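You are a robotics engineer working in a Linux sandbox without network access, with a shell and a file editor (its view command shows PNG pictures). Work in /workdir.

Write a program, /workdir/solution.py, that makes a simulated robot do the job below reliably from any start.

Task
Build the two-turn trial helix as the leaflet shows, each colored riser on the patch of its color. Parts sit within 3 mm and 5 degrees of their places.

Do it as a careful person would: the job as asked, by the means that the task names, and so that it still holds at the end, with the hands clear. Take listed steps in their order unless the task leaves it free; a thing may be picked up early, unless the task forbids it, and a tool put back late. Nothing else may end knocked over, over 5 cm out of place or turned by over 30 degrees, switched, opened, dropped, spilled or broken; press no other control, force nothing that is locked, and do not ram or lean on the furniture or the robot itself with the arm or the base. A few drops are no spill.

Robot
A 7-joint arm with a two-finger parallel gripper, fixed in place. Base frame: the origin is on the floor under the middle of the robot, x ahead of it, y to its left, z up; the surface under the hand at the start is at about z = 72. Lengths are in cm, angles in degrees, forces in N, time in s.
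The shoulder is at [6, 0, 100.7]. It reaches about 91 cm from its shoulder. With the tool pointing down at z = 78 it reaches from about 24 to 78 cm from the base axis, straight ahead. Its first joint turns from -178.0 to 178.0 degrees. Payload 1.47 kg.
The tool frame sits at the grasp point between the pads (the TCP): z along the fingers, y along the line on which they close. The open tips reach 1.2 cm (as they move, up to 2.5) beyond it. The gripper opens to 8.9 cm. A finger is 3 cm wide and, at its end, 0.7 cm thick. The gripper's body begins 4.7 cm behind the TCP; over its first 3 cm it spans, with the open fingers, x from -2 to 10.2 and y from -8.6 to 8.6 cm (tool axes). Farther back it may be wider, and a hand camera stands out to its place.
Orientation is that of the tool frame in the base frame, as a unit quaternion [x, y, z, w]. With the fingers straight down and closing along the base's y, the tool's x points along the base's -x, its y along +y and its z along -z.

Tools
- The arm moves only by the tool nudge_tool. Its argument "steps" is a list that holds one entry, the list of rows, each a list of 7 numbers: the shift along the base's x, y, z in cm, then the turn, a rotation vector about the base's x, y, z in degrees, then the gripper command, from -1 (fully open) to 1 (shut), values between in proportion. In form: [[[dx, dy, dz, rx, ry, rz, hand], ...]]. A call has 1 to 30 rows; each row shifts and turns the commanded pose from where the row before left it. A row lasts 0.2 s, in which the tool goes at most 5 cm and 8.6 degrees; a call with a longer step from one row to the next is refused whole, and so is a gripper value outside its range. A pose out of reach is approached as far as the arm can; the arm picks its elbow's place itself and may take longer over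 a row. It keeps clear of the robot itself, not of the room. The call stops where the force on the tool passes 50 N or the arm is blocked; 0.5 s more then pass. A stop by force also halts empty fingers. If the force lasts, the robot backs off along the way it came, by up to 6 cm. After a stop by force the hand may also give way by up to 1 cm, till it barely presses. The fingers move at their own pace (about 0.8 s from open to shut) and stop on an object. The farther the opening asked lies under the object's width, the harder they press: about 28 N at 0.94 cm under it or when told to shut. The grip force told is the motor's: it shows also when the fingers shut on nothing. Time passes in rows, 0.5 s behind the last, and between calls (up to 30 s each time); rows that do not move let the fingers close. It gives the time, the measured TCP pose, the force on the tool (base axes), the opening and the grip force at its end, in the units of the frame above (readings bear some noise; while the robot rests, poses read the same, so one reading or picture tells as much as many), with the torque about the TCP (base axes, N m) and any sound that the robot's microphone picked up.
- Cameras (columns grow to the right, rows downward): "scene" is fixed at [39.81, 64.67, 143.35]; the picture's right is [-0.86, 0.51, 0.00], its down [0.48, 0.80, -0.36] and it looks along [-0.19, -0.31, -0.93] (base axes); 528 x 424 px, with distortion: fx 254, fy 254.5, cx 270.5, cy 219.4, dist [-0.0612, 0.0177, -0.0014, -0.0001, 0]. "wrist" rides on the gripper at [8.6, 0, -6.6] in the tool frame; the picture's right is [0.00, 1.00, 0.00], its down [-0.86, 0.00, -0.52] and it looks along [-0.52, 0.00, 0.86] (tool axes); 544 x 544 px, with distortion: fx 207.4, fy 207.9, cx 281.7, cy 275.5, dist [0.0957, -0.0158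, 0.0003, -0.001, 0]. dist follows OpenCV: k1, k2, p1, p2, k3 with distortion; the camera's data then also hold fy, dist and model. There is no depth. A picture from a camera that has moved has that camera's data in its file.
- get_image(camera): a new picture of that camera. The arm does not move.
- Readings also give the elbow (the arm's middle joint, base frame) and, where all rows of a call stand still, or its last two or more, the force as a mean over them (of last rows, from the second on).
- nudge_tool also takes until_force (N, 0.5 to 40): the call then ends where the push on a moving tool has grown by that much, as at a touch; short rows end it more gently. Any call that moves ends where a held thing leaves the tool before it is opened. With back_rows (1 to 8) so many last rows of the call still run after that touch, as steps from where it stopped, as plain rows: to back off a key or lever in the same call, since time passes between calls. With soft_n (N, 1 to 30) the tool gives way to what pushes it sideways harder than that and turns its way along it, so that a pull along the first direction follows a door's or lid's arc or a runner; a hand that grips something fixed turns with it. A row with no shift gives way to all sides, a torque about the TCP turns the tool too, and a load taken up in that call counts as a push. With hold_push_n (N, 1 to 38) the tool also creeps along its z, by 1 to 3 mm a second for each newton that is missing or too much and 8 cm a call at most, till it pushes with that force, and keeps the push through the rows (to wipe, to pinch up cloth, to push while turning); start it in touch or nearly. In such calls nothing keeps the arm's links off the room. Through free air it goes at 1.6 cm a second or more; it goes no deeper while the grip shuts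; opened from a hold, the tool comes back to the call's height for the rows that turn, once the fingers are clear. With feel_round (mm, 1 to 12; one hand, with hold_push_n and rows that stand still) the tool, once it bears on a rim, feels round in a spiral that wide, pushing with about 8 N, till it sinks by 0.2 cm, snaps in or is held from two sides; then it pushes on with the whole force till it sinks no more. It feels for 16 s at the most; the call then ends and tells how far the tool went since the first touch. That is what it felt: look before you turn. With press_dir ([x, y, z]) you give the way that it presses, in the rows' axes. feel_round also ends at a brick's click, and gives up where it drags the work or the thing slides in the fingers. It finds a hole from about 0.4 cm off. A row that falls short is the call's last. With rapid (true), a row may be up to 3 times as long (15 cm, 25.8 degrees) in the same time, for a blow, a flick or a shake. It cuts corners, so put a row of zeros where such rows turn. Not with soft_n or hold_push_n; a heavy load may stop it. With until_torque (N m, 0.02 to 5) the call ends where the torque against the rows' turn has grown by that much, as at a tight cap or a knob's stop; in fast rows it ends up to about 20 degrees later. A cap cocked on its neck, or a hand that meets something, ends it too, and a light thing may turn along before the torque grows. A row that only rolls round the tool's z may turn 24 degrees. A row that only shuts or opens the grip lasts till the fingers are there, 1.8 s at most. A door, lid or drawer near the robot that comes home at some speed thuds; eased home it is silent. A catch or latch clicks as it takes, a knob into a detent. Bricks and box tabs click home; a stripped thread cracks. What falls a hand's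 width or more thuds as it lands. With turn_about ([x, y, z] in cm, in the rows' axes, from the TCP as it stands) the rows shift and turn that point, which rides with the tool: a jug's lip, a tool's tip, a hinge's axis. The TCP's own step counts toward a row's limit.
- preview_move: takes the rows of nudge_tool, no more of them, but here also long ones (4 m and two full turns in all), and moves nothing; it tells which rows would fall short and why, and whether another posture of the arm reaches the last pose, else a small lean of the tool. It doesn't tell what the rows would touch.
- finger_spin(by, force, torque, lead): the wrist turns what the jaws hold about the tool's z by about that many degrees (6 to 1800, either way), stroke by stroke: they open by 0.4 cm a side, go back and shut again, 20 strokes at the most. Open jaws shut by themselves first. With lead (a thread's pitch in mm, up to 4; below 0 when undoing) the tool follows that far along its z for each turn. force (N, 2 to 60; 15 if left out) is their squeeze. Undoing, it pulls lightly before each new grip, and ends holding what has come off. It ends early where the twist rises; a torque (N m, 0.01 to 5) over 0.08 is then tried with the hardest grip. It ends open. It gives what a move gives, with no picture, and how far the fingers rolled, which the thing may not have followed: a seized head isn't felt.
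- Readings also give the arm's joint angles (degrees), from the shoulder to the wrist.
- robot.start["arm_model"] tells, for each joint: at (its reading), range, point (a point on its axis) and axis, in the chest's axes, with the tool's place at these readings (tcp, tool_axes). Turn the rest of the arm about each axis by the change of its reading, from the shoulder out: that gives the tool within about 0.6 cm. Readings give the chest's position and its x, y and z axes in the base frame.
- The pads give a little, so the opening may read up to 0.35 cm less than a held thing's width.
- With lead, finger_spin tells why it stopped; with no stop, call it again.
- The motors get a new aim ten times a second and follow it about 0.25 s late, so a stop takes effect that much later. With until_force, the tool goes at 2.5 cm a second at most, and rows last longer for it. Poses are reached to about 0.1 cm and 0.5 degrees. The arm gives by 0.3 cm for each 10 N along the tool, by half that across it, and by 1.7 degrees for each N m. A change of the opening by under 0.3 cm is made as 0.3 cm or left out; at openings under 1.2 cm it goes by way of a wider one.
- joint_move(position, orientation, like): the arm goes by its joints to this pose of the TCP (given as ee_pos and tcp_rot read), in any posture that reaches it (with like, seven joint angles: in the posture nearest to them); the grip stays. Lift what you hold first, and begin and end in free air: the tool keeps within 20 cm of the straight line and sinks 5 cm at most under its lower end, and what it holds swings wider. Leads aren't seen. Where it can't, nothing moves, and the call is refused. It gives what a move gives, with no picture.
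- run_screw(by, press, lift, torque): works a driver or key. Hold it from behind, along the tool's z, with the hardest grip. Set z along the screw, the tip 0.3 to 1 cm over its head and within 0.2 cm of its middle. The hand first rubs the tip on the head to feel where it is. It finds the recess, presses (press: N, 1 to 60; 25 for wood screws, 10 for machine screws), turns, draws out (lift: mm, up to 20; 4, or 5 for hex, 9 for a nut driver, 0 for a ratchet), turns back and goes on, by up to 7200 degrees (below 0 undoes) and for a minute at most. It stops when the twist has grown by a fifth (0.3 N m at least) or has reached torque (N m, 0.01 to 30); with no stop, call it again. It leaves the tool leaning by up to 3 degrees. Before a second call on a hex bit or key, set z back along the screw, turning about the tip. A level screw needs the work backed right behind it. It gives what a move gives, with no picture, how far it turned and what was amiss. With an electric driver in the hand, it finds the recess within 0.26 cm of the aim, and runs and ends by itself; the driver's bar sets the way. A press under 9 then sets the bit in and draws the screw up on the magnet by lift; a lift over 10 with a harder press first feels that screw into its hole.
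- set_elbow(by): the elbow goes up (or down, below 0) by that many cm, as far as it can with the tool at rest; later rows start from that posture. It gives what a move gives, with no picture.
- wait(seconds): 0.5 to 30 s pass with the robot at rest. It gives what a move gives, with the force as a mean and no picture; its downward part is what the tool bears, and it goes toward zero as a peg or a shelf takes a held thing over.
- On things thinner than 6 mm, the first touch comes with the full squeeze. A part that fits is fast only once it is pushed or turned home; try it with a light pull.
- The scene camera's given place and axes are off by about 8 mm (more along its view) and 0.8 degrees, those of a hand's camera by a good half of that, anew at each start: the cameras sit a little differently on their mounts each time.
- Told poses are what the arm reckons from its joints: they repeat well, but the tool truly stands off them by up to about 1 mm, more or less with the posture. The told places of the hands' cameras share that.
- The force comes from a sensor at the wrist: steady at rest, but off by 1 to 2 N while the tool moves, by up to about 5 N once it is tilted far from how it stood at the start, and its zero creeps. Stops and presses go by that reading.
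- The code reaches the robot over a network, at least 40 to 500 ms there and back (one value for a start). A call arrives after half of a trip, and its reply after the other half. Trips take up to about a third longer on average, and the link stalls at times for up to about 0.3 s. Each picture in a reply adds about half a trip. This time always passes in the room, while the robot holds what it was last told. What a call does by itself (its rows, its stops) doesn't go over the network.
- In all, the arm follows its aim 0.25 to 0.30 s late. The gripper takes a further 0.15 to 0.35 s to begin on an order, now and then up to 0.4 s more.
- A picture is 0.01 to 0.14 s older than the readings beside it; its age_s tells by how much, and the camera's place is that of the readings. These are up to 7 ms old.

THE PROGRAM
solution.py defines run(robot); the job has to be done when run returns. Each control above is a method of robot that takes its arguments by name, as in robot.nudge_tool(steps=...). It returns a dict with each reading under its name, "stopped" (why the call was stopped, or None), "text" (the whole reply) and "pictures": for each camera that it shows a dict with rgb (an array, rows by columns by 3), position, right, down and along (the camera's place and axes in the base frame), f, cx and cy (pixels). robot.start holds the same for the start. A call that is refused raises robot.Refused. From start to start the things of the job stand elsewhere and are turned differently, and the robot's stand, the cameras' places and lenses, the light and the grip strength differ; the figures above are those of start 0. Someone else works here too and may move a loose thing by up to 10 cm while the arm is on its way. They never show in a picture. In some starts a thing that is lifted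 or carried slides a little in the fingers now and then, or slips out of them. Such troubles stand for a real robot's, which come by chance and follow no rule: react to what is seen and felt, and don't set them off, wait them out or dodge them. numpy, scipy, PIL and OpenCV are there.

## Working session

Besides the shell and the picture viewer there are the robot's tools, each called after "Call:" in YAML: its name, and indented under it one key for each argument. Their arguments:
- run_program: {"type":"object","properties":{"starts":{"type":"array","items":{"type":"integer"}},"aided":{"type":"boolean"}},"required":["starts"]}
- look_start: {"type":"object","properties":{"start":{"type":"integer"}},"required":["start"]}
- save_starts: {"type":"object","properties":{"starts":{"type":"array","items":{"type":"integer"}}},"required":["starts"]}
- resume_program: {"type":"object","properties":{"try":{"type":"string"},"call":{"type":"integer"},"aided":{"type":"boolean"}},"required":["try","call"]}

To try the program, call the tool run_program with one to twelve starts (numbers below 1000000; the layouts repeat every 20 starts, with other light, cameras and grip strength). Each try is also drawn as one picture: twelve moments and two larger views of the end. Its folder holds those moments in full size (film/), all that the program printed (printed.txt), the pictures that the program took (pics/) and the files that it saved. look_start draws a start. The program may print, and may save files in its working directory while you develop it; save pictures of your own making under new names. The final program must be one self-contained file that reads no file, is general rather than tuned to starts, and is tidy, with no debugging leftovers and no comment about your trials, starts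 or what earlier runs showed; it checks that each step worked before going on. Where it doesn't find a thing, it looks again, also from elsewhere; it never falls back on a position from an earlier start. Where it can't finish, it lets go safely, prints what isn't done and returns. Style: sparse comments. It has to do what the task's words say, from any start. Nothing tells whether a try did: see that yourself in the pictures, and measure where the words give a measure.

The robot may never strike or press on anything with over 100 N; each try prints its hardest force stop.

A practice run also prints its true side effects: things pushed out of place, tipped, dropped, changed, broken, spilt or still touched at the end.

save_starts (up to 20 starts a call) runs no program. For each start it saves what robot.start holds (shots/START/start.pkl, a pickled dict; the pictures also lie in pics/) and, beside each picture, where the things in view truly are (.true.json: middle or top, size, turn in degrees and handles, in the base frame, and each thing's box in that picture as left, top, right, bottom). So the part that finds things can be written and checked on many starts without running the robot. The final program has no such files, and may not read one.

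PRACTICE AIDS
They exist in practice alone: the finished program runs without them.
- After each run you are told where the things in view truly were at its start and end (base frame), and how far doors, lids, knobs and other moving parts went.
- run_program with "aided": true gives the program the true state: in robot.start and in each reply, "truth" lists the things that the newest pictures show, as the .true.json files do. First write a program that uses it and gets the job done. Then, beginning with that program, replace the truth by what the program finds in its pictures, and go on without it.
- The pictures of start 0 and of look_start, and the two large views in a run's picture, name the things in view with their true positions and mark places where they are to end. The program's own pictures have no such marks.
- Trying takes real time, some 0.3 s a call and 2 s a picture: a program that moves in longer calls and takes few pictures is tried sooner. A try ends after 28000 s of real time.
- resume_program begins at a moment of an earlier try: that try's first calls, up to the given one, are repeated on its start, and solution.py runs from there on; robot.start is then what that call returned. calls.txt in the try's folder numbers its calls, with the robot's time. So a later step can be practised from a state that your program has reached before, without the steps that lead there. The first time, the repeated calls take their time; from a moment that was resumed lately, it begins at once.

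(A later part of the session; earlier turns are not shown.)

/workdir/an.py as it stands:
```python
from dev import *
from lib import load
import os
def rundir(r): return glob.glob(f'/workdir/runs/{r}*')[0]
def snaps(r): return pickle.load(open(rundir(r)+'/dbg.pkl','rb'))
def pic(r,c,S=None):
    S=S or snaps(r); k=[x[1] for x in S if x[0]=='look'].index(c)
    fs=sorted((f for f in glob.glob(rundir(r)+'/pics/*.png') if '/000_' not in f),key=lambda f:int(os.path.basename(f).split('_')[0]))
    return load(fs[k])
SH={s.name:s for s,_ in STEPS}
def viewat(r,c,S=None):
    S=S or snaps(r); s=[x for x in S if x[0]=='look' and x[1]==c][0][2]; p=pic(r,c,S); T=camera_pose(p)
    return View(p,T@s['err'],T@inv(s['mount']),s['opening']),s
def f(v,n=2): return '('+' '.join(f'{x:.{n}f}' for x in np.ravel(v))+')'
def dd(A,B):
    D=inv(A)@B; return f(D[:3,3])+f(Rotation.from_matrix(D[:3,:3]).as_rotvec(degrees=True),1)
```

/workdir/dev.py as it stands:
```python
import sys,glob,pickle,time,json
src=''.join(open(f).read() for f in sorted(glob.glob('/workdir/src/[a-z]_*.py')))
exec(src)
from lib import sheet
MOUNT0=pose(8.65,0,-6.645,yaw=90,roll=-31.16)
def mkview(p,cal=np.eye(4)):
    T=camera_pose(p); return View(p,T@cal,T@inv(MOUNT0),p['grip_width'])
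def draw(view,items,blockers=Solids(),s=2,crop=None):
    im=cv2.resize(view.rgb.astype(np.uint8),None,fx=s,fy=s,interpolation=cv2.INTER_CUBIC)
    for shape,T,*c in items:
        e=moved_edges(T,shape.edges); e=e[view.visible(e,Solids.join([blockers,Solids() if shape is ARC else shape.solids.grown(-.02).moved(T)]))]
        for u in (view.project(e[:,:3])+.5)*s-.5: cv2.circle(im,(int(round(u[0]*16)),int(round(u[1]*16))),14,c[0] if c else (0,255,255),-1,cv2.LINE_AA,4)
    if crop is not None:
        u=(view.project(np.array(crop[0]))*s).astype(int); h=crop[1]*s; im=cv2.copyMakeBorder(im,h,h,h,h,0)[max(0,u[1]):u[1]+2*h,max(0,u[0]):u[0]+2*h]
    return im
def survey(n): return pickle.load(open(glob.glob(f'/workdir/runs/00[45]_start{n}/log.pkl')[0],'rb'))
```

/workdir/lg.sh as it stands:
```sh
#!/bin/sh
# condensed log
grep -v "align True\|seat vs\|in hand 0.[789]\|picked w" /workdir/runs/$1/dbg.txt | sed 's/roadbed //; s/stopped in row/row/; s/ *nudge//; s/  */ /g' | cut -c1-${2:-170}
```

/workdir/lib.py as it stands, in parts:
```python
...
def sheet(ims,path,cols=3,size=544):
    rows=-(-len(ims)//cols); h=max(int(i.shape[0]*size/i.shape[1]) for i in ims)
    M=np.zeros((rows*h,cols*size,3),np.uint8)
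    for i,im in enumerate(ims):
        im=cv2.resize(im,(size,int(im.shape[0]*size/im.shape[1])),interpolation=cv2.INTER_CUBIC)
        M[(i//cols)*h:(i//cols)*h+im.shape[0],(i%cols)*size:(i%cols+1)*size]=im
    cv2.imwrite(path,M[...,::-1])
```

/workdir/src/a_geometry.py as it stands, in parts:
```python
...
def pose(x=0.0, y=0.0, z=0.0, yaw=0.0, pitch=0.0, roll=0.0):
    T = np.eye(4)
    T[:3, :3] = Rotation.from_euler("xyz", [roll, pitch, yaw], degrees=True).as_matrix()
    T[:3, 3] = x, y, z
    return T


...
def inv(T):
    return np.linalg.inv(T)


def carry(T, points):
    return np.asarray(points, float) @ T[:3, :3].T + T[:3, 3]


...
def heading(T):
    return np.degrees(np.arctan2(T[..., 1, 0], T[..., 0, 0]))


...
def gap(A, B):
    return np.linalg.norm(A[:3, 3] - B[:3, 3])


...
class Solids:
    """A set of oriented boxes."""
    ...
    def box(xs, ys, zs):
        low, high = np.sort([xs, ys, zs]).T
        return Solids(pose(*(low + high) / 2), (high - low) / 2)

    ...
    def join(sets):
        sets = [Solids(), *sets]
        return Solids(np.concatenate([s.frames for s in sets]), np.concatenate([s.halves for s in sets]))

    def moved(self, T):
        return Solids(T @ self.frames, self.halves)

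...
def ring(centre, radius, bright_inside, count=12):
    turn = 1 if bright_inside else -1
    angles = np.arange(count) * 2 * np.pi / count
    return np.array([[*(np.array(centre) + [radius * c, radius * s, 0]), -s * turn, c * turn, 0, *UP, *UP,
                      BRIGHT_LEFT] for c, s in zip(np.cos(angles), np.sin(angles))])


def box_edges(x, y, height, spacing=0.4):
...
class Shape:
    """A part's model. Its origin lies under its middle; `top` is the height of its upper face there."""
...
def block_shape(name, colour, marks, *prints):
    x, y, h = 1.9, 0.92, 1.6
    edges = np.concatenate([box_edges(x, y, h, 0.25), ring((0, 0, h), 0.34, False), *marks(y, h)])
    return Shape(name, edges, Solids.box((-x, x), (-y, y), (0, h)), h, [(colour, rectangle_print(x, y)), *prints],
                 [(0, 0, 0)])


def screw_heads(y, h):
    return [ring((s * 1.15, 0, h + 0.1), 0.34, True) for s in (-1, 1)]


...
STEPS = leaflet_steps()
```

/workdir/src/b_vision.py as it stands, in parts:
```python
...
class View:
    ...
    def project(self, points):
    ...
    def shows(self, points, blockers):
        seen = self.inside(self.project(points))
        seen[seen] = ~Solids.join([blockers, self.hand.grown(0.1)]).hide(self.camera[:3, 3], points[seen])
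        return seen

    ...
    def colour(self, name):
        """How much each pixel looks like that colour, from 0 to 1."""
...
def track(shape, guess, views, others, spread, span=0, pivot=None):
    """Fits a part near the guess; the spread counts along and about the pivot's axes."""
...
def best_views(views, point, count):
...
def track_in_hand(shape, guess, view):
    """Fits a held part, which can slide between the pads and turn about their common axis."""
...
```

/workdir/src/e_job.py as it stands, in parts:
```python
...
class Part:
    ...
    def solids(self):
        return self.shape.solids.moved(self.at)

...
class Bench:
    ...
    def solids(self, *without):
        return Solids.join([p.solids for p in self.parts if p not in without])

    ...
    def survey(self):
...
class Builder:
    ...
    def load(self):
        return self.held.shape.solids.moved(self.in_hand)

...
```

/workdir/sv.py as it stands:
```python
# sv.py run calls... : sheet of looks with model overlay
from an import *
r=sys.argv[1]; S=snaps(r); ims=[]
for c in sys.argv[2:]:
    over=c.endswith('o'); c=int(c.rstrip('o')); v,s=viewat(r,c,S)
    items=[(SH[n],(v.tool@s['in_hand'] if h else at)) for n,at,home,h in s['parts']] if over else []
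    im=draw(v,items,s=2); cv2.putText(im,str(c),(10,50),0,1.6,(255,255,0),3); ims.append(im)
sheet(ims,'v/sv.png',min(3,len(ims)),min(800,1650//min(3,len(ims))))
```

View /workdir/v/sv.png

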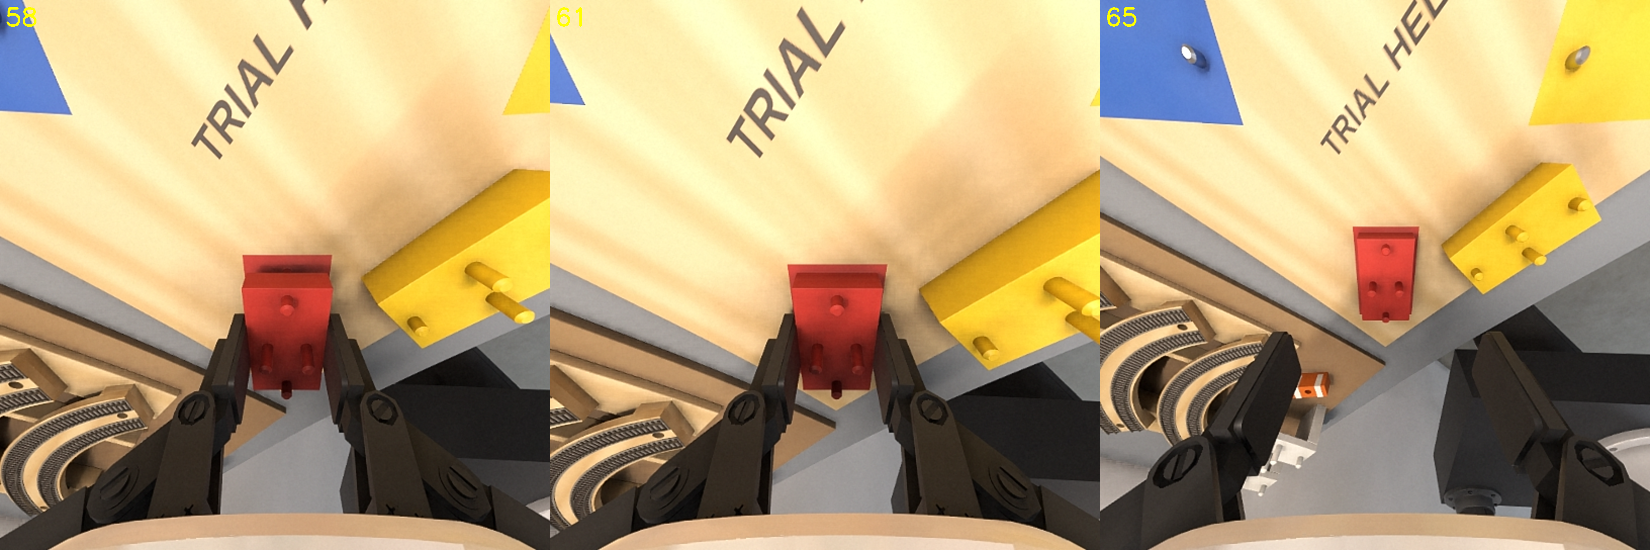

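```bash
cd /workdir && ./lg.sh 012_start1 | sed -n '/step 7/,/step 9 /p'; ./lg.sh 012_start1 | grep -v "touch" | grep " F \|in hand\|align\|review"| tail -12;  echo; ./lg.sh 012_start2 | sed -n '/step 7/,/step 9 /p';  ./lg.sh 012_start2 | grep -v "touch" | grep " F \|in hand\|align\|review"| tail -22
```

```text
[230 396s] === step 7 feeder terminal
[255 463s] !!! inspect the feeder terminal could not be seen well
[255 463s] === step 7 feeder terminal
[262 479s] inspect moved (0.03 0.32 0.05)(1.5 -0.0 0.6) lean 1.4 at (14.0 38.7 72.4) hold 1.6 (0.0 -1.2 0.8) tilt 0 w 3.8
[271 495s] in hand 0.62/81 (0.00 0.03 -0.03)(-1.6 -0.2 0.2)
[273 498s] in hand 0.65/81 (0.00 0.05 -0.04)(-0.7 -0.2 0.2)
[275 502s] 20 F (0.3 -0.2 0.1) w 3.81 z 78.73 row 11: touch 
[276 508s] 3 F (-0.2 -0.2 0.2) w 3.81 z 77.36 row 3: it sank and bears again, or is held from two sides 
[277 508s] in hand 0.61/81 (-0.00 -0.56 0.49)(1.6 -0.1 0.0)
[277 508s] inserted (0.03 -0.20 0.18)(1.4 0.4 0.1)
[281 514s] confirm (0.02 0.04 -0.12)(-0.0 -0.0 0.1) 0.74/101
[281 514s] === step 8 arch riser
[287 524s] inspect moved (-0.38 -1.00 -0.18)(-0.3 0.3 -0.3) lean 0.4 at (45.1 11.3 72.5) hold 0.0 (0.0 0.0 2.6) tilt 0 w 4.0
[290 528s] 11 F (-1.1 -0.4 1.7) w 5.12 z 80.63 row 2: touch 
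[291 529s] !!! pick the fingers met something at the arch riser
[291 529s] === step 8 arch riser
[295 535s] search (45.1 11.3 76.9)
[305 546s] discover: missing []
[305 546s] !!! inspect the arch riser is no longer in its place
[305 546s] === step 8 arch riser
[308 553s] inspect moved (-0.00 -0.02 0.01)(-0.3 0.1 -0.1) lean 0.4 at (56.8 -2.3 72.7) hold 0.0 (0.0 0.0 2.6) tilt 0 w 4.0
[324 578s] 13 F (-0.1 -0.2 0.2) w 3.95 z 80.16 row 7: touch 
[325 581s] 3 F (0.2 -0.5 0.2) w 3.95 z 79.45 row 3: it sank and bears again, or is held from two sides 
[326 581s] inserted (0.04 0.00 -0.04)(0.1 -0.1 0.1)
[330 586s] confirm (0.01 -0.02 -0.01)(-0.0 -0.0 0.1) 0.96/86
[330 586s] === step 9 arc
[157 254s] 3 F (0.1 0.2 0.0) w 4.0 z 78.21 row 3: it sank and bears again, or is held from two sides 
[271 495s] in hand 0.62/81 (0.00 0.03 -0.03)(-1.6 -0.2 0.2)
[273 498s] in hand 0.65/81 (0.00 0.05 -0.04)(-0.7 -0.2 0.2)
[276 508s] 3 F (-0.2 -0.2 0.2) w 3.81 z 77.36 row 3: it sank and bears again, or is held from two sides 
[277 508s] in hand 0.61/81 (-0.00 -0.56 0.49)(1.6 -0.1 0.0)
[325 581s] 3 F (0.2 -0.5 0.2) w 3.95 z 79.45 row 3: it sank and bears again, or is held from two sides 
[373 668s] 3 F (0.1 -0.8 0.1) w 7.28 z 79.83 row 3: it sank and bears again, or is held from two sides 
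[464 821s] in hand 0.69/163 (0.07 -0.00 0.08)(0.5 -0.3 -0.0)
[469 830s] in hand 0.68/162 (-0.00 0.00 -0.01)(0.1 0.2 0.0)
[492 871s] in hand 0.69/161 (0.00 0.00 -0.00)(0.1 0.1 0.0)
[558 980s] 3 F (0.0 -0.3 0.5) w 3.81 z 86.05 row 3: it sank and bears again, or is held from two sides 
[559 980s] in hand 0.69/119 (-0.00 -0.03 -0.03)(-1.5 0.1 -0.1)

[205 359s] === step 7 feeder terminal
[208 365s] inspect moved (0.02 0.09 -0.16)(-0.0 -0.2 -0.2) lean 1.7 at (14.9 37.4 72.5) hold 1.2 (0.0 -1.2 0.5) tilt 0 w 3.8
[218 381s] in hand 0.69/94 (-0.01 0.17 -0.20)(-2.6 0.1 -0.0)
[222 387s] 20 F (-0.3 -0.3 0.5) w 3.8 z 78.57 row 9: touch 
[223 396s] 3 F (-0.8 -0.5 1.2) w 3.8 z 77.16 row 3: it sank and bears again, or is held from two sides 
[224 396s] in hand 0.66/81 (0.04 -0.51 0.37)(-0.9 -0.2 0.0)
[224 396s] inserted (0.04 -0.06 0.03)(-0.6 -0.3 0.3)
[228 401s] confirm (-0.02 -0.04 -0.09)(0.0 -0.1 -0.1) 0.79/92
[228 401s] === step 8 arch riser
[234 411s] inspect moved (-0.00 -0.02 -0.09)(-0.5 -0.2 -0.1) lean 5.9 at (63.6 -8.5 72.3) hold 0.0 (0.0 0.0 2.6) tilt 0 w 4.0
[240 421s] 3 F (-0.5 -0.1 0.2) w 2.68 z 85.81 row 3: the held thing left the tool 
[240 421s] !!! insert the part has slipped out of the fingers
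[241 422s] search (63.5 -8.6 84.8)
[250 434s] discover: missing []
[250 434s] === step 8 arch riser
[253 439s] inspect moved (0.02 -0.01 -0.04)(-0.1 -0.2 -0.1) lean 6.0 at (65.2 -9.5 72.3) hold 0.0 (0.0 0.0 2.6) tilt 0 w 4.0
[260 450s] 10 F (-0.2 -0.5 0.3) w 2.68 z 85.87 row 10: the held thing left the tool 
[260 450s] !!! insert the part has slipped out of the fingers
[261 452s] search (48.6 9.6 84.9)
[270 462s] discover: missing ['arch riser']
[270 462s] === step 8 arch riser
[276 478s] inspect moved (-0.05 -0.07 0.01)(-0.5 0.3 0.1) lean 5.3 at (10.0 42.6 72.4) hold 0.0 (-0.0 0.0 2.6) tilt 0 w 4.0
[289 498s] 13 F (0.0 -0.4 0.4) w 4.0 z 80.23 row 13: touch 
[290 498s] inserted (0.04 -0.00 -0.08)(-0.0 -0.3 -0.2)
[294 503s] confirm (-0.02 0.07 -0.07)(0.0 0.3 -0.2) 0.96/86
[294 503s] === step 9 arc
[ 64 115s] 3 F (-0.3 -0.9 0.2) w 4.0 z 75.68 row 3: it sank and bears again, or is held from two sides 
[130 222s] 3 F (3.1 0.7 5.9) w 4.0 z 78.22 
[218 381s] in hand 0.69/94 (-0.01 0.17 -0.20)(-2.6 0.1 -0.0)
[223 396s] 3 F (-0.8 -0.5 1.2) w 3.8 z 77.16 row 3: it sank and bears again, or is held from two sides 
[224 396s] in hand 0.66/81 (0.04 -0.51 0.37)(-0.9 -0.2 0.0)
[240 421s] 3 F (-0.5 -0.1 0.2) w 2.68 z 85.81 row 3: the held thing left the tool 
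[260 450s] 10 F (-0.2 -0.5 0.3) w 2.68 z 85.87 row 10: the held thing left the tool 
```

```bash
cd /workdir && python3 - <<'E'
from an import *
for r,a,b in (('012_start1',230,306),('012_start2',260,272)):
    print([x[1] for x in snaps(r) if x[0]=='look' and a<=x[1]<=b])
E
python3 sv.py 012_start1 262o 273o 277o 287o 295o 281o && cp v/sv.png v/sv1.png; python3 sv.py 012_start2 264 267 270
```

```text
[230, 235, 240, 244, 249, 255, 262, 271, 273, 277, 281, 287, 295, 300, 302, 305]
[264, 267, 270]
```

View /workdir/v/sv1.png

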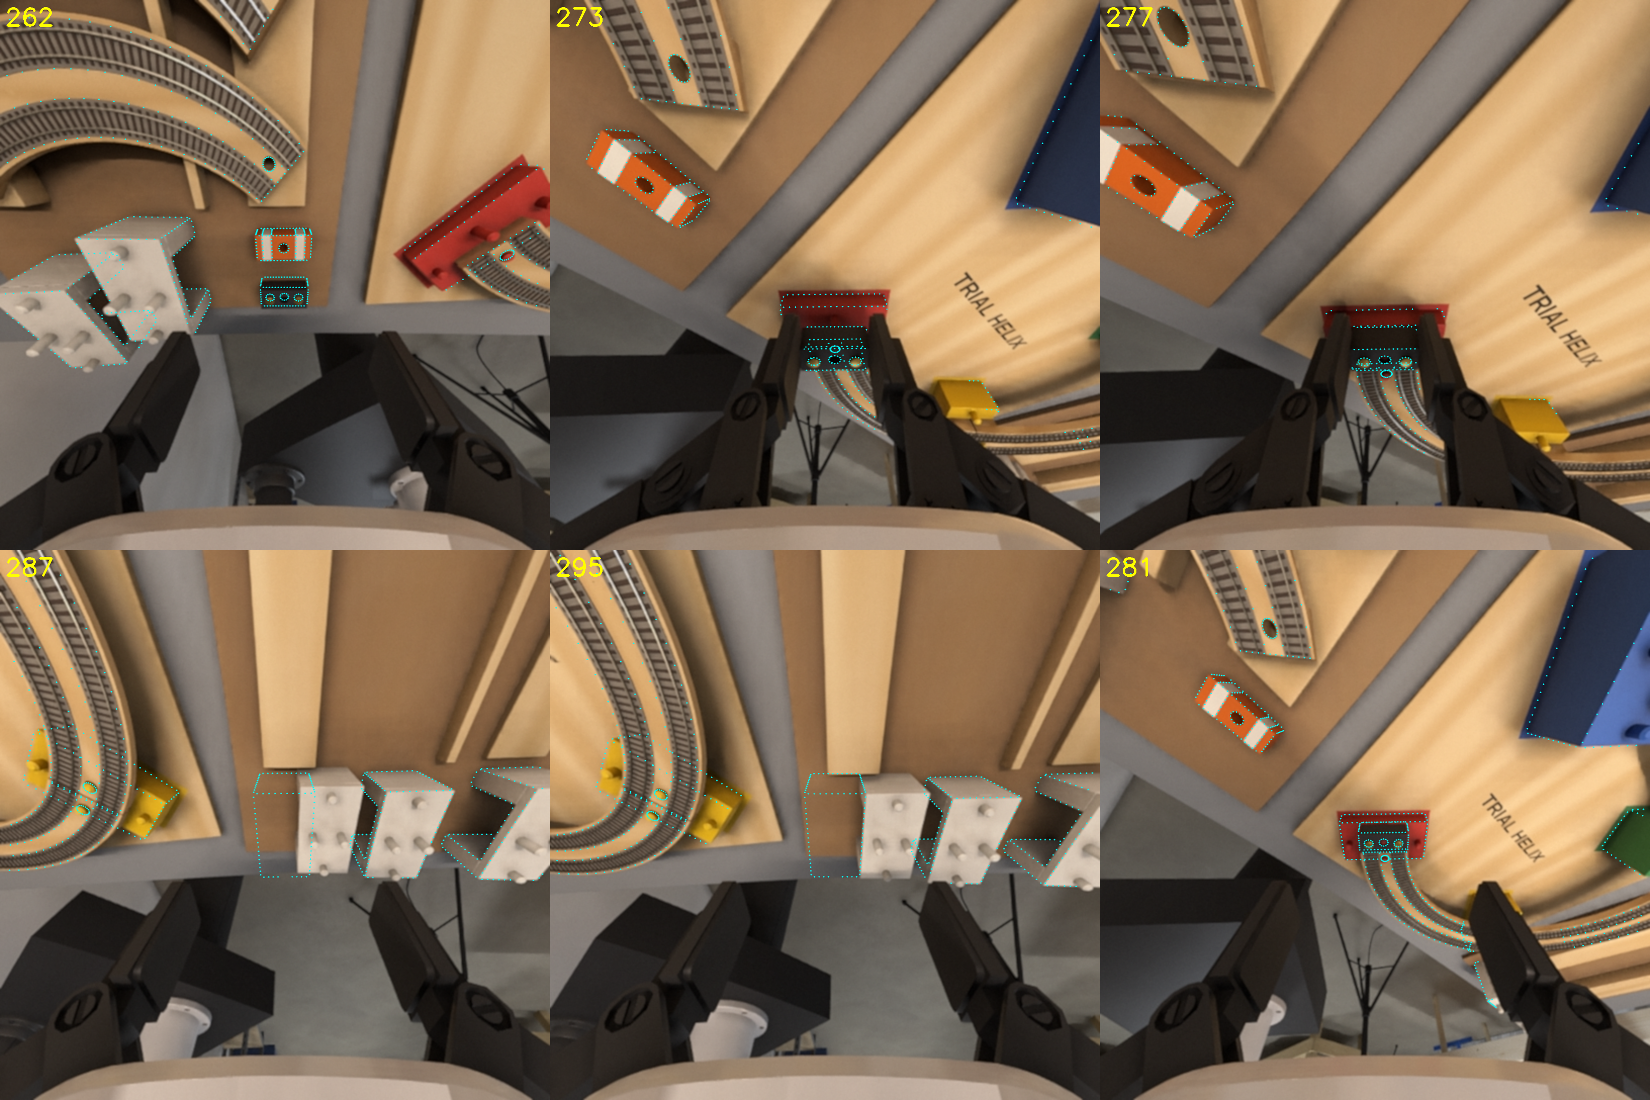

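```bash
cd /workdir && cat > zv.py <<'E'
# zv.py name half run:call... zoomed crops, plain + overlay of refit
from an import *
name=sys.argv[1]; half=int(sys.argv[2]); ims=[]; ims2=[]
for a in sys.argv[3:]:
    r,c=a.split(':'); v,s=viewat(r,int(c))
    n,at,home,h=[p for p in s['parts'] if p[0].startswith(name)][0]; shape=SH[n]
    fo=track_in_hand(shape,v.tool@s['in_hand'],v) if h else track(shape,at,[v],Solids(),(.2,.2,.2,2,2,2),8)
    p=carry(fo.at,(0,0,shape.top/2)); ims.append(draw(v,[],s=5,crop=(p,half))); ims2.append(draw(v,[(shape,fo.at)],s=5,crop=(p,half))); print(a,round(fo.score,2))
sheet(ims+ims2,'v/zv.png',len(ims),1600//len(ims))
E
python3 zv.py feeder 50 012_start1:273 012_start1:277 012_start0:240 012_start0:248
```

```text
012_start1:273 0.65
012_start1:277 0.61
012_start0:240 0.62
012_start0:248 0.77
```

View /workdir/v/zv.png

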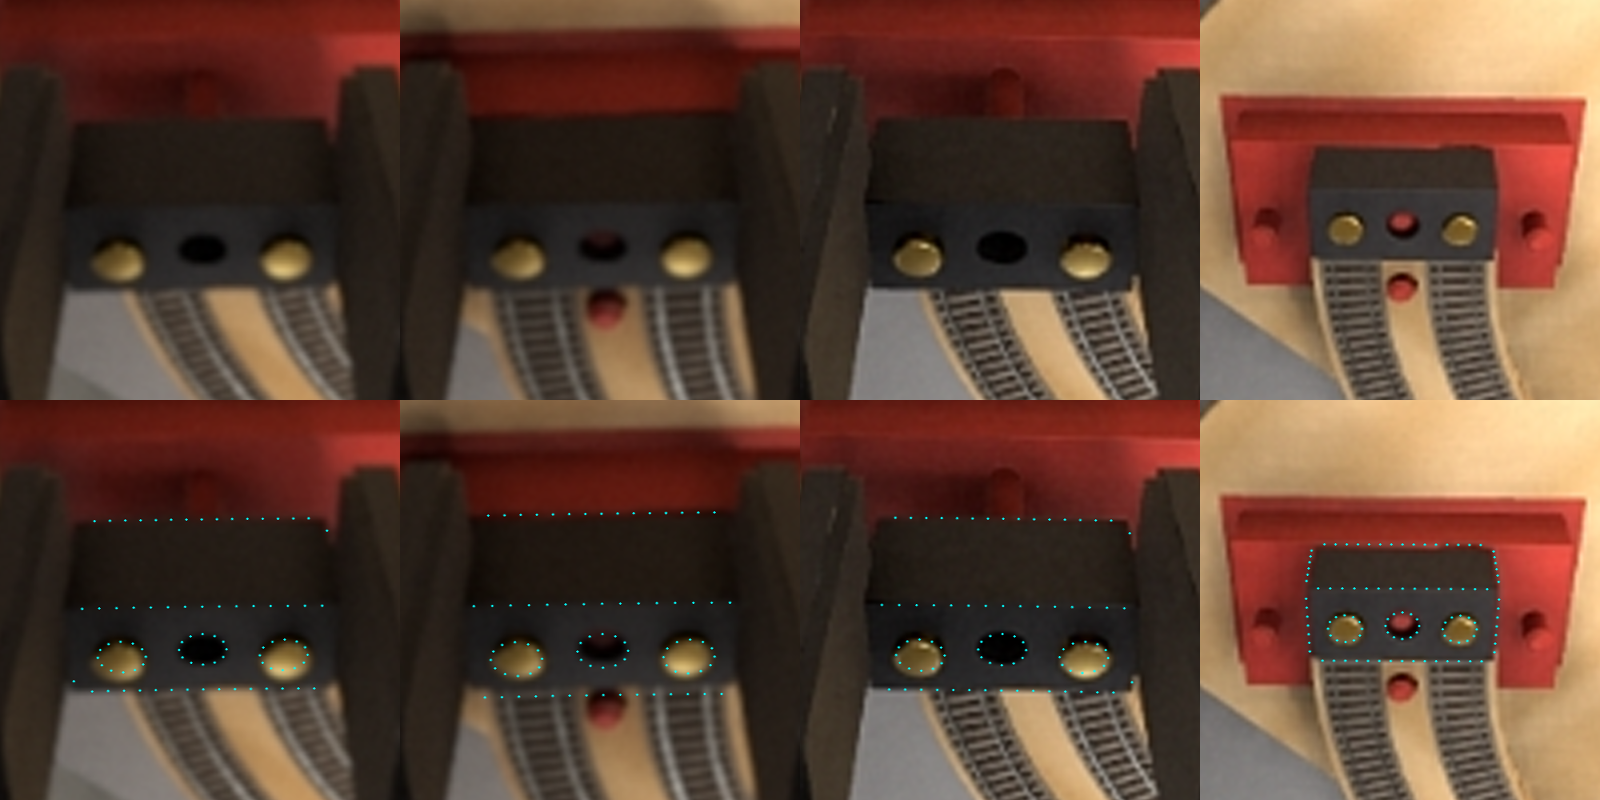

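View /workdir/v/sv.png

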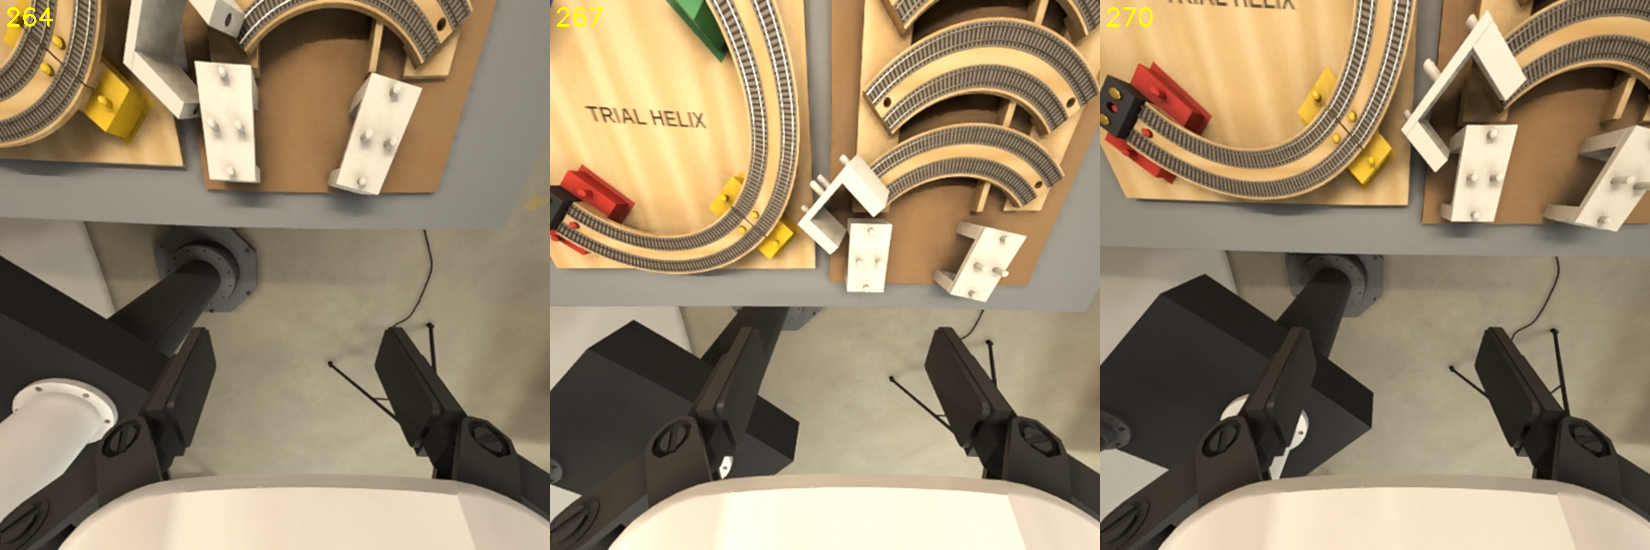

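```bash
cd /workdir && cat > t_blk.py <<'E'
from an import *
from scipy.optimize import minimize
def mk(p):
    x,y,h,sx,sh,sr,hr=p
    e=np.concatenate([box_edges(x,y,h,0.25),ring((0,0,h),hr,False),*[ring((s*sx,0,h+sh),sr,True) for s in (-1,1)]])
    return Shape('f',e,Solids.box((-x,x),(-y,y),(0,h)),h,[],[(0,0,0)])
sets=[]
for r,cs in (('012_start1',(235,240,244,249,255,262)),('012_start1',(277,281)),('012_start0',(244,248)),('012_start2',(224,228))):
    V=[viewat(r,c) for c in cs]; at=[p for p in V[-1][1]['parts'] if p[0].startswith('feed')][0][1]
    sets.append(([v for v,_ in V],at))
p=np.array([1.9,.92,1.6,1.15,.1,.34,.34])
def sc(p,show=0):
    sh=mk(p); o=[track(sh,at,V,Solids(),(.2,.2,.2,2,2,2),0) for V,at in sets]
    if show: print(f(p),[round(x.score,2) for x in o],[dd(at,x.at) for x,(V,at) in zip(o,sets)])
    return sum(x.score*w for x,w in zip(o,(2,1,1,1)))/5
sc(p,1)
for it in range(3):
    for i,st in enumerate((.03,.03,.04,.02,.06,.03,.03)):
        c=[p+np.eye(7)[i]*st*k for k in (-2,-1,0,1,2)]; p=max(c,key=sc)
    sc(p,1)
E
python3 t_blk.py
```

```text
(1.90 0.92 1.60 1.15 0.10 0.34 0.34) [np.float64(0.66), np.float64(0.63), np.float64(0.71), np.float64(0.74)] ['(0.01 0.11 0.23)(-0.5 -0.2 0.2)', '(0.03 0.25 -0.28)(-1.9 -0.3 0.2)', '(0.01 0.07 -0.06)(-0.1 -0.1 0.3)', '(-0.00 0.03 -0.03)(-0.2 -0.2 -0.1)']
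(1.87 0.89 1.60 1.19 0.22 0.34 0.34) [np.float64(0.75), np.float64(0.72), np.float64(0.75), np.float64(0.78)] ['(0.03 0.14 0.21)(0.3 -0.4 0.5)', '(0.01 0.25 -0.27)(-0.8 -0.4 0.3)', '(0.00 0.06 -0.05)(0.9 -0.3 0.4)', '(-0.02 -0.01 -0.01)(0.1 0.1 0.0)']
(1.90 0.89 1.60 1.15 0.22 0.34 0.34) [np.float64(0.77), np.float64(0.78), np.float64(0.81), np.float64(0.82)] ['(0.02 0.14 0.21)(0.4 -0.5 0.3)', '(0.02 0.27 -0.29)(-0.8 -0.2 0.2)', '(0.01 0.10 -0.08)(1.1 -0.5 0.3)', '(-0.01 -0.00 -0.02)(-0.0 -0.1 -0.2)']
(1.90 0.89 1.60 1.15 0.22 0.34 0.34) [np.float64(0.77), np.float64(0.78), np.float64(0.81), np.float64(0.82)] ['(0.02 0.14 0.21)(0.4 -0.5 0.3)', '(0.02 0.27 -0.29)(-0.8 -0.2 0.2)', '(0.01 0.10 -0.08)(1.1 -0.5 0.3)', '(-0.01 -0.00 -0.02)(-0.0 -0.1 -0.2)']
```

```bash
cd /workdir && python3 - <<'E'
p='src/a_geometry.py'; s=open(p).read()
s=s.replace("x, y, h = 1.9, 0.92, 1.6","x, y, h = 1.9, 0.9, 1.6").replace("h + 0.1), 0.34, True)","h + 0.22), 0.34, True)")
open(p,'w').write(s)
E
cat > t_inh.py <<'E'
from an import *
for r in sys.argv[1:]:
    S=snaps(r)
    for name in ('feeder terminal','track bumper'):
        L=[x[1] for x in S if x[0]=='look' and any(p[0]==name and p[3] for p in x[2]['parts'])]
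        if not L: continue
        v,s=viewat(r,L[-1],S); home=[h for sh,h in STEPS if sh.name==name][0]; shape=SH[name]
        seat=s['board']@home; 
        if abs(heading(inv(seat)@v.tool@s['in_hand']))>90: seat=seat@pose(yaw=180)
        true=inv(v.tool)@seat
        for c in L:
            v,s=viewat(r,c,S); o=track_in_hand(shape,v.tool@s['in_hand'],v)
            print(r,name[:4],c,'%.2f'%o.score,'new',dd(true,inv(v.tool)@o.at),'guess',dd(true,s['in_hand']))
E
python3 t_inh.py 012_start0 012_start1 012_start2
```

```text
012_start0 feed 236 0.76 new (0.01 0.20 -0.11)(2.5 -0.2 0.2) guess (-0.02 0.12 -0.02)(1.8 -0.5 0.6)
012_start0 feed 238 0.81 new (0.01 0.21 -0.13)(2.7 -0.1 0.0) guess (0.03 0.27 -0.20)(-0.8 -0.3 0.2)
012_start0 feed 240 0.77 new (0.01 0.21 -0.12)(2.8 0.1 -0.1) guess (0.02 0.30 -0.19)(2.6 -0.1 0.0)
012_start0 feed 244 0.78 new (0.01 -0.04 0.02)(1.4 0.1 -0.1) guess (0.01 0.18 -0.12)(-0.0 0.2 -0.1)
012_start0 trac 499 0.90 new (0.06 -0.03 -0.10)(-0.3 0.4 0.4) guess (0.04 -0.04 -0.09)(-0.2 0.3 0.5)
012_start0 trac 501 0.90 new (0.06 -0.03 -0.10)(-0.3 0.4 0.5) guess (0.06 -0.01 -0.08)(-0.0 0.4 0.4)
012_start0 trac 505 0.72 new (0.05 0.04 -0.07)(1.7 0.5 0.5) guess (0.06 -0.02 -0.07)(0.1 0.5 0.5)
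012_start1 feed 271 0.79 new (0.03 0.21 -0.21)(1.0 0.6 -0.1) guess (0.02 0.25 -0.25)(2.1 0.9 -0.3)
012_start1 feed 273 0.77 new (0.03 0.26 -0.25)(0.4 0.5 0.1) guess (0.02 0.29 -0.28)(0.5 0.7 -0.1)
012_start1 feed 277 0.71 new (0.03 0.10 -0.16)(-0.3 0.3 0.2) guess (0.02 0.34 -0.32)(-0.2 0.5 0.1)
012_start1 trac 553 0.81 new (-0.06 0.02 -0.05)(-1.2 0.3 0.4) guess (-0.06 0.07 -0.10)(-0.8 0.2 0.4)
012_start1 trac 555 0.78 new (-0.06 0.02 -0.01)(-0.6 0.4 0.2) guess (-0.06 0.03 -0.01)(-0.6 0.2 0.3)
012_start1 trac 559 0.71 new (-0.07 -0.01 -0.03)(-1.7 0.3 0.1) guess (-0.06 0.04 -0.00)(-0.4 0.3 0.2)
012_start2 feed 218 0.82 new (0.03 0.29 -0.23)(1.1 -0.2 0.1) guess (0.02 0.21 -0.13)(3.1 -0.2 0.2)
012_start2 feed 220 0.86 new (0.03 0.31 -0.25)(0.9 -0.2 0.2) guess (0.01 0.39 -0.31)(0.5 -0.1 0.2)
012_start2 feed 224 0.80 new (0.05 -0.12 0.04)(-0.4 -0.2 0.3) guess (0.00 0.42 -0.34)(0.3 -0.1 0.2)
```

```bash
cd /workdir && cat > t_col.py <<'E'
from an import *
import collections
def faces(shape):
    pts=[]
    for T,h in zip(shape.solids.frames,shape.solids.halves):
        if h[:2].min()<0.4: continue
        g=np.stack(np.meshgrid(np.linspace(-h[0]+.25,h[0]-.25,7),np.linspace(-h[1]+.25,h[1]-.25,4),[h[2]+.03]),-1).reshape(-1,3); pts.append(carry(T,g))
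    p=np.concatenate(pts); return p[np.abs(p[:,2]-shape.top)<.7]
R=collections.defaultdict(list); N=collections.defaultdict(list)
rng=np.random.default_rng(0)
for r in ('012_start0','012_start1','012_start2'):
    S=snaps(r)
    for x in [x for x in S if x[0]=='look'][14::3]:
        v,s=viewat(r,x[1],S); P=[(SH[n],at) for n,at,home,h in s['parts'] if not h]
        al=Solids.join([sh.solids.moved(at) for sh,at in P])
        for sh,at in P:
            if np.linalg.norm(at[:3,3]-v.camera[:3,3])>32: continue
            for neg in (0,1):
                T=at if not neg else pose(*rng.normal(size=2)*6)@at
                if neg and min(gap(T,a) for h,a in P if h is sh)<5: continue
                p=carry(T,faces(sh)); p=p[v.shows(p+(0,0,.1),al)]
                if len(p)<12: continue
                u=v.project(p).astype(int); (N if neg else R)[sh.name].append(np.nanmean(v.colour(sh.prints[0][0])[u[:,1],u[:,0]]))
for k in R: print(k,len(R[k]),f(np.nanpercentile(R[k],[0,3,10,50])),'neg',f(np.nanpercentile(N[k],[50,75,90,97])))
# all 20 surveys
R.clear(); cals=pickle.load(open('cals.pkl','rb')); det={**pickle.load(open('det0.pkl','rb')),**pickle.load(open('det10.pkl','rb'))}
for n in range(20):
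    V=[mkview(p,cals[n][0]) for p in survey(n)[:10]]; P=[(SH[a],b) for a,b in det[n][1]]; al=Solids.join([sh.solids.moved(at) for sh,at in P])
    for sh,at in P:
        for v in best_views(V,at[:3,3],2):
            p=carry(at,faces(sh)); p=p[v.shows(p+(0,0,.1),al)]
            if len(p)>12: u=v.project(p).astype(int); R[sh.name].append(np.nanmean(v.colour(sh.prints[0][0])[u[:,1],u[:,0]]))
for k in R: print(k,len(R[k]),f(np.nanpercentile(R[k],[0,3,10,50])))
E
python3 t_col.py 2>&1 | grep -v Warn
```

```text
red riser 21 (0.00 0.18 0.32 0.79) neg (0.00 0.00 0.04 0.12)
roadbed arc 309 (0.03 0.07 0.12 0.27) neg (0.31 0.51 0.68 0.86)
yellow riser 15 (0.32 0.32 0.36 0.89) neg (0.02 0.06 0.08 0.10)
track bumper 26 (0.28 0.31 0.35 0.53) neg (0.04 0.05 0.06 0.06)
blue riser 19 (0.00 0.02 0.21 0.89) neg (0.00 0.00 0.04 0.05)
arch riser 119 (0.04 0.05 0.25 1.06) neg (0.18 0.35 0.48 0.66)
green riser 12 (0.00 0.09 0.28 0.50) neg (0.00 0.00 0.08 0.25)
feeder terminal 11 (0.00 0.00 0.00 0.63) neg (0.00 0.08 0.51 0.85)
red riser 40 (0.58 0.62 0.65 0.82)
yellow riser 40 (0.43 0.57 0.62 0.88)
green riser 40 (0.67 0.70 0.73 0.86)
blue riser 40 (0.68 0.71 0.74 0.90)
arch riser 200 (0.62 0.80 0.98 1.25)
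roadbed arc 319 (0.23 0.29 0.30 0.37)
track bumper 40 (0.29 0.30 0.33 0.42)
feeder terminal 40 (0.38 0.38 0.47 0.61)
```

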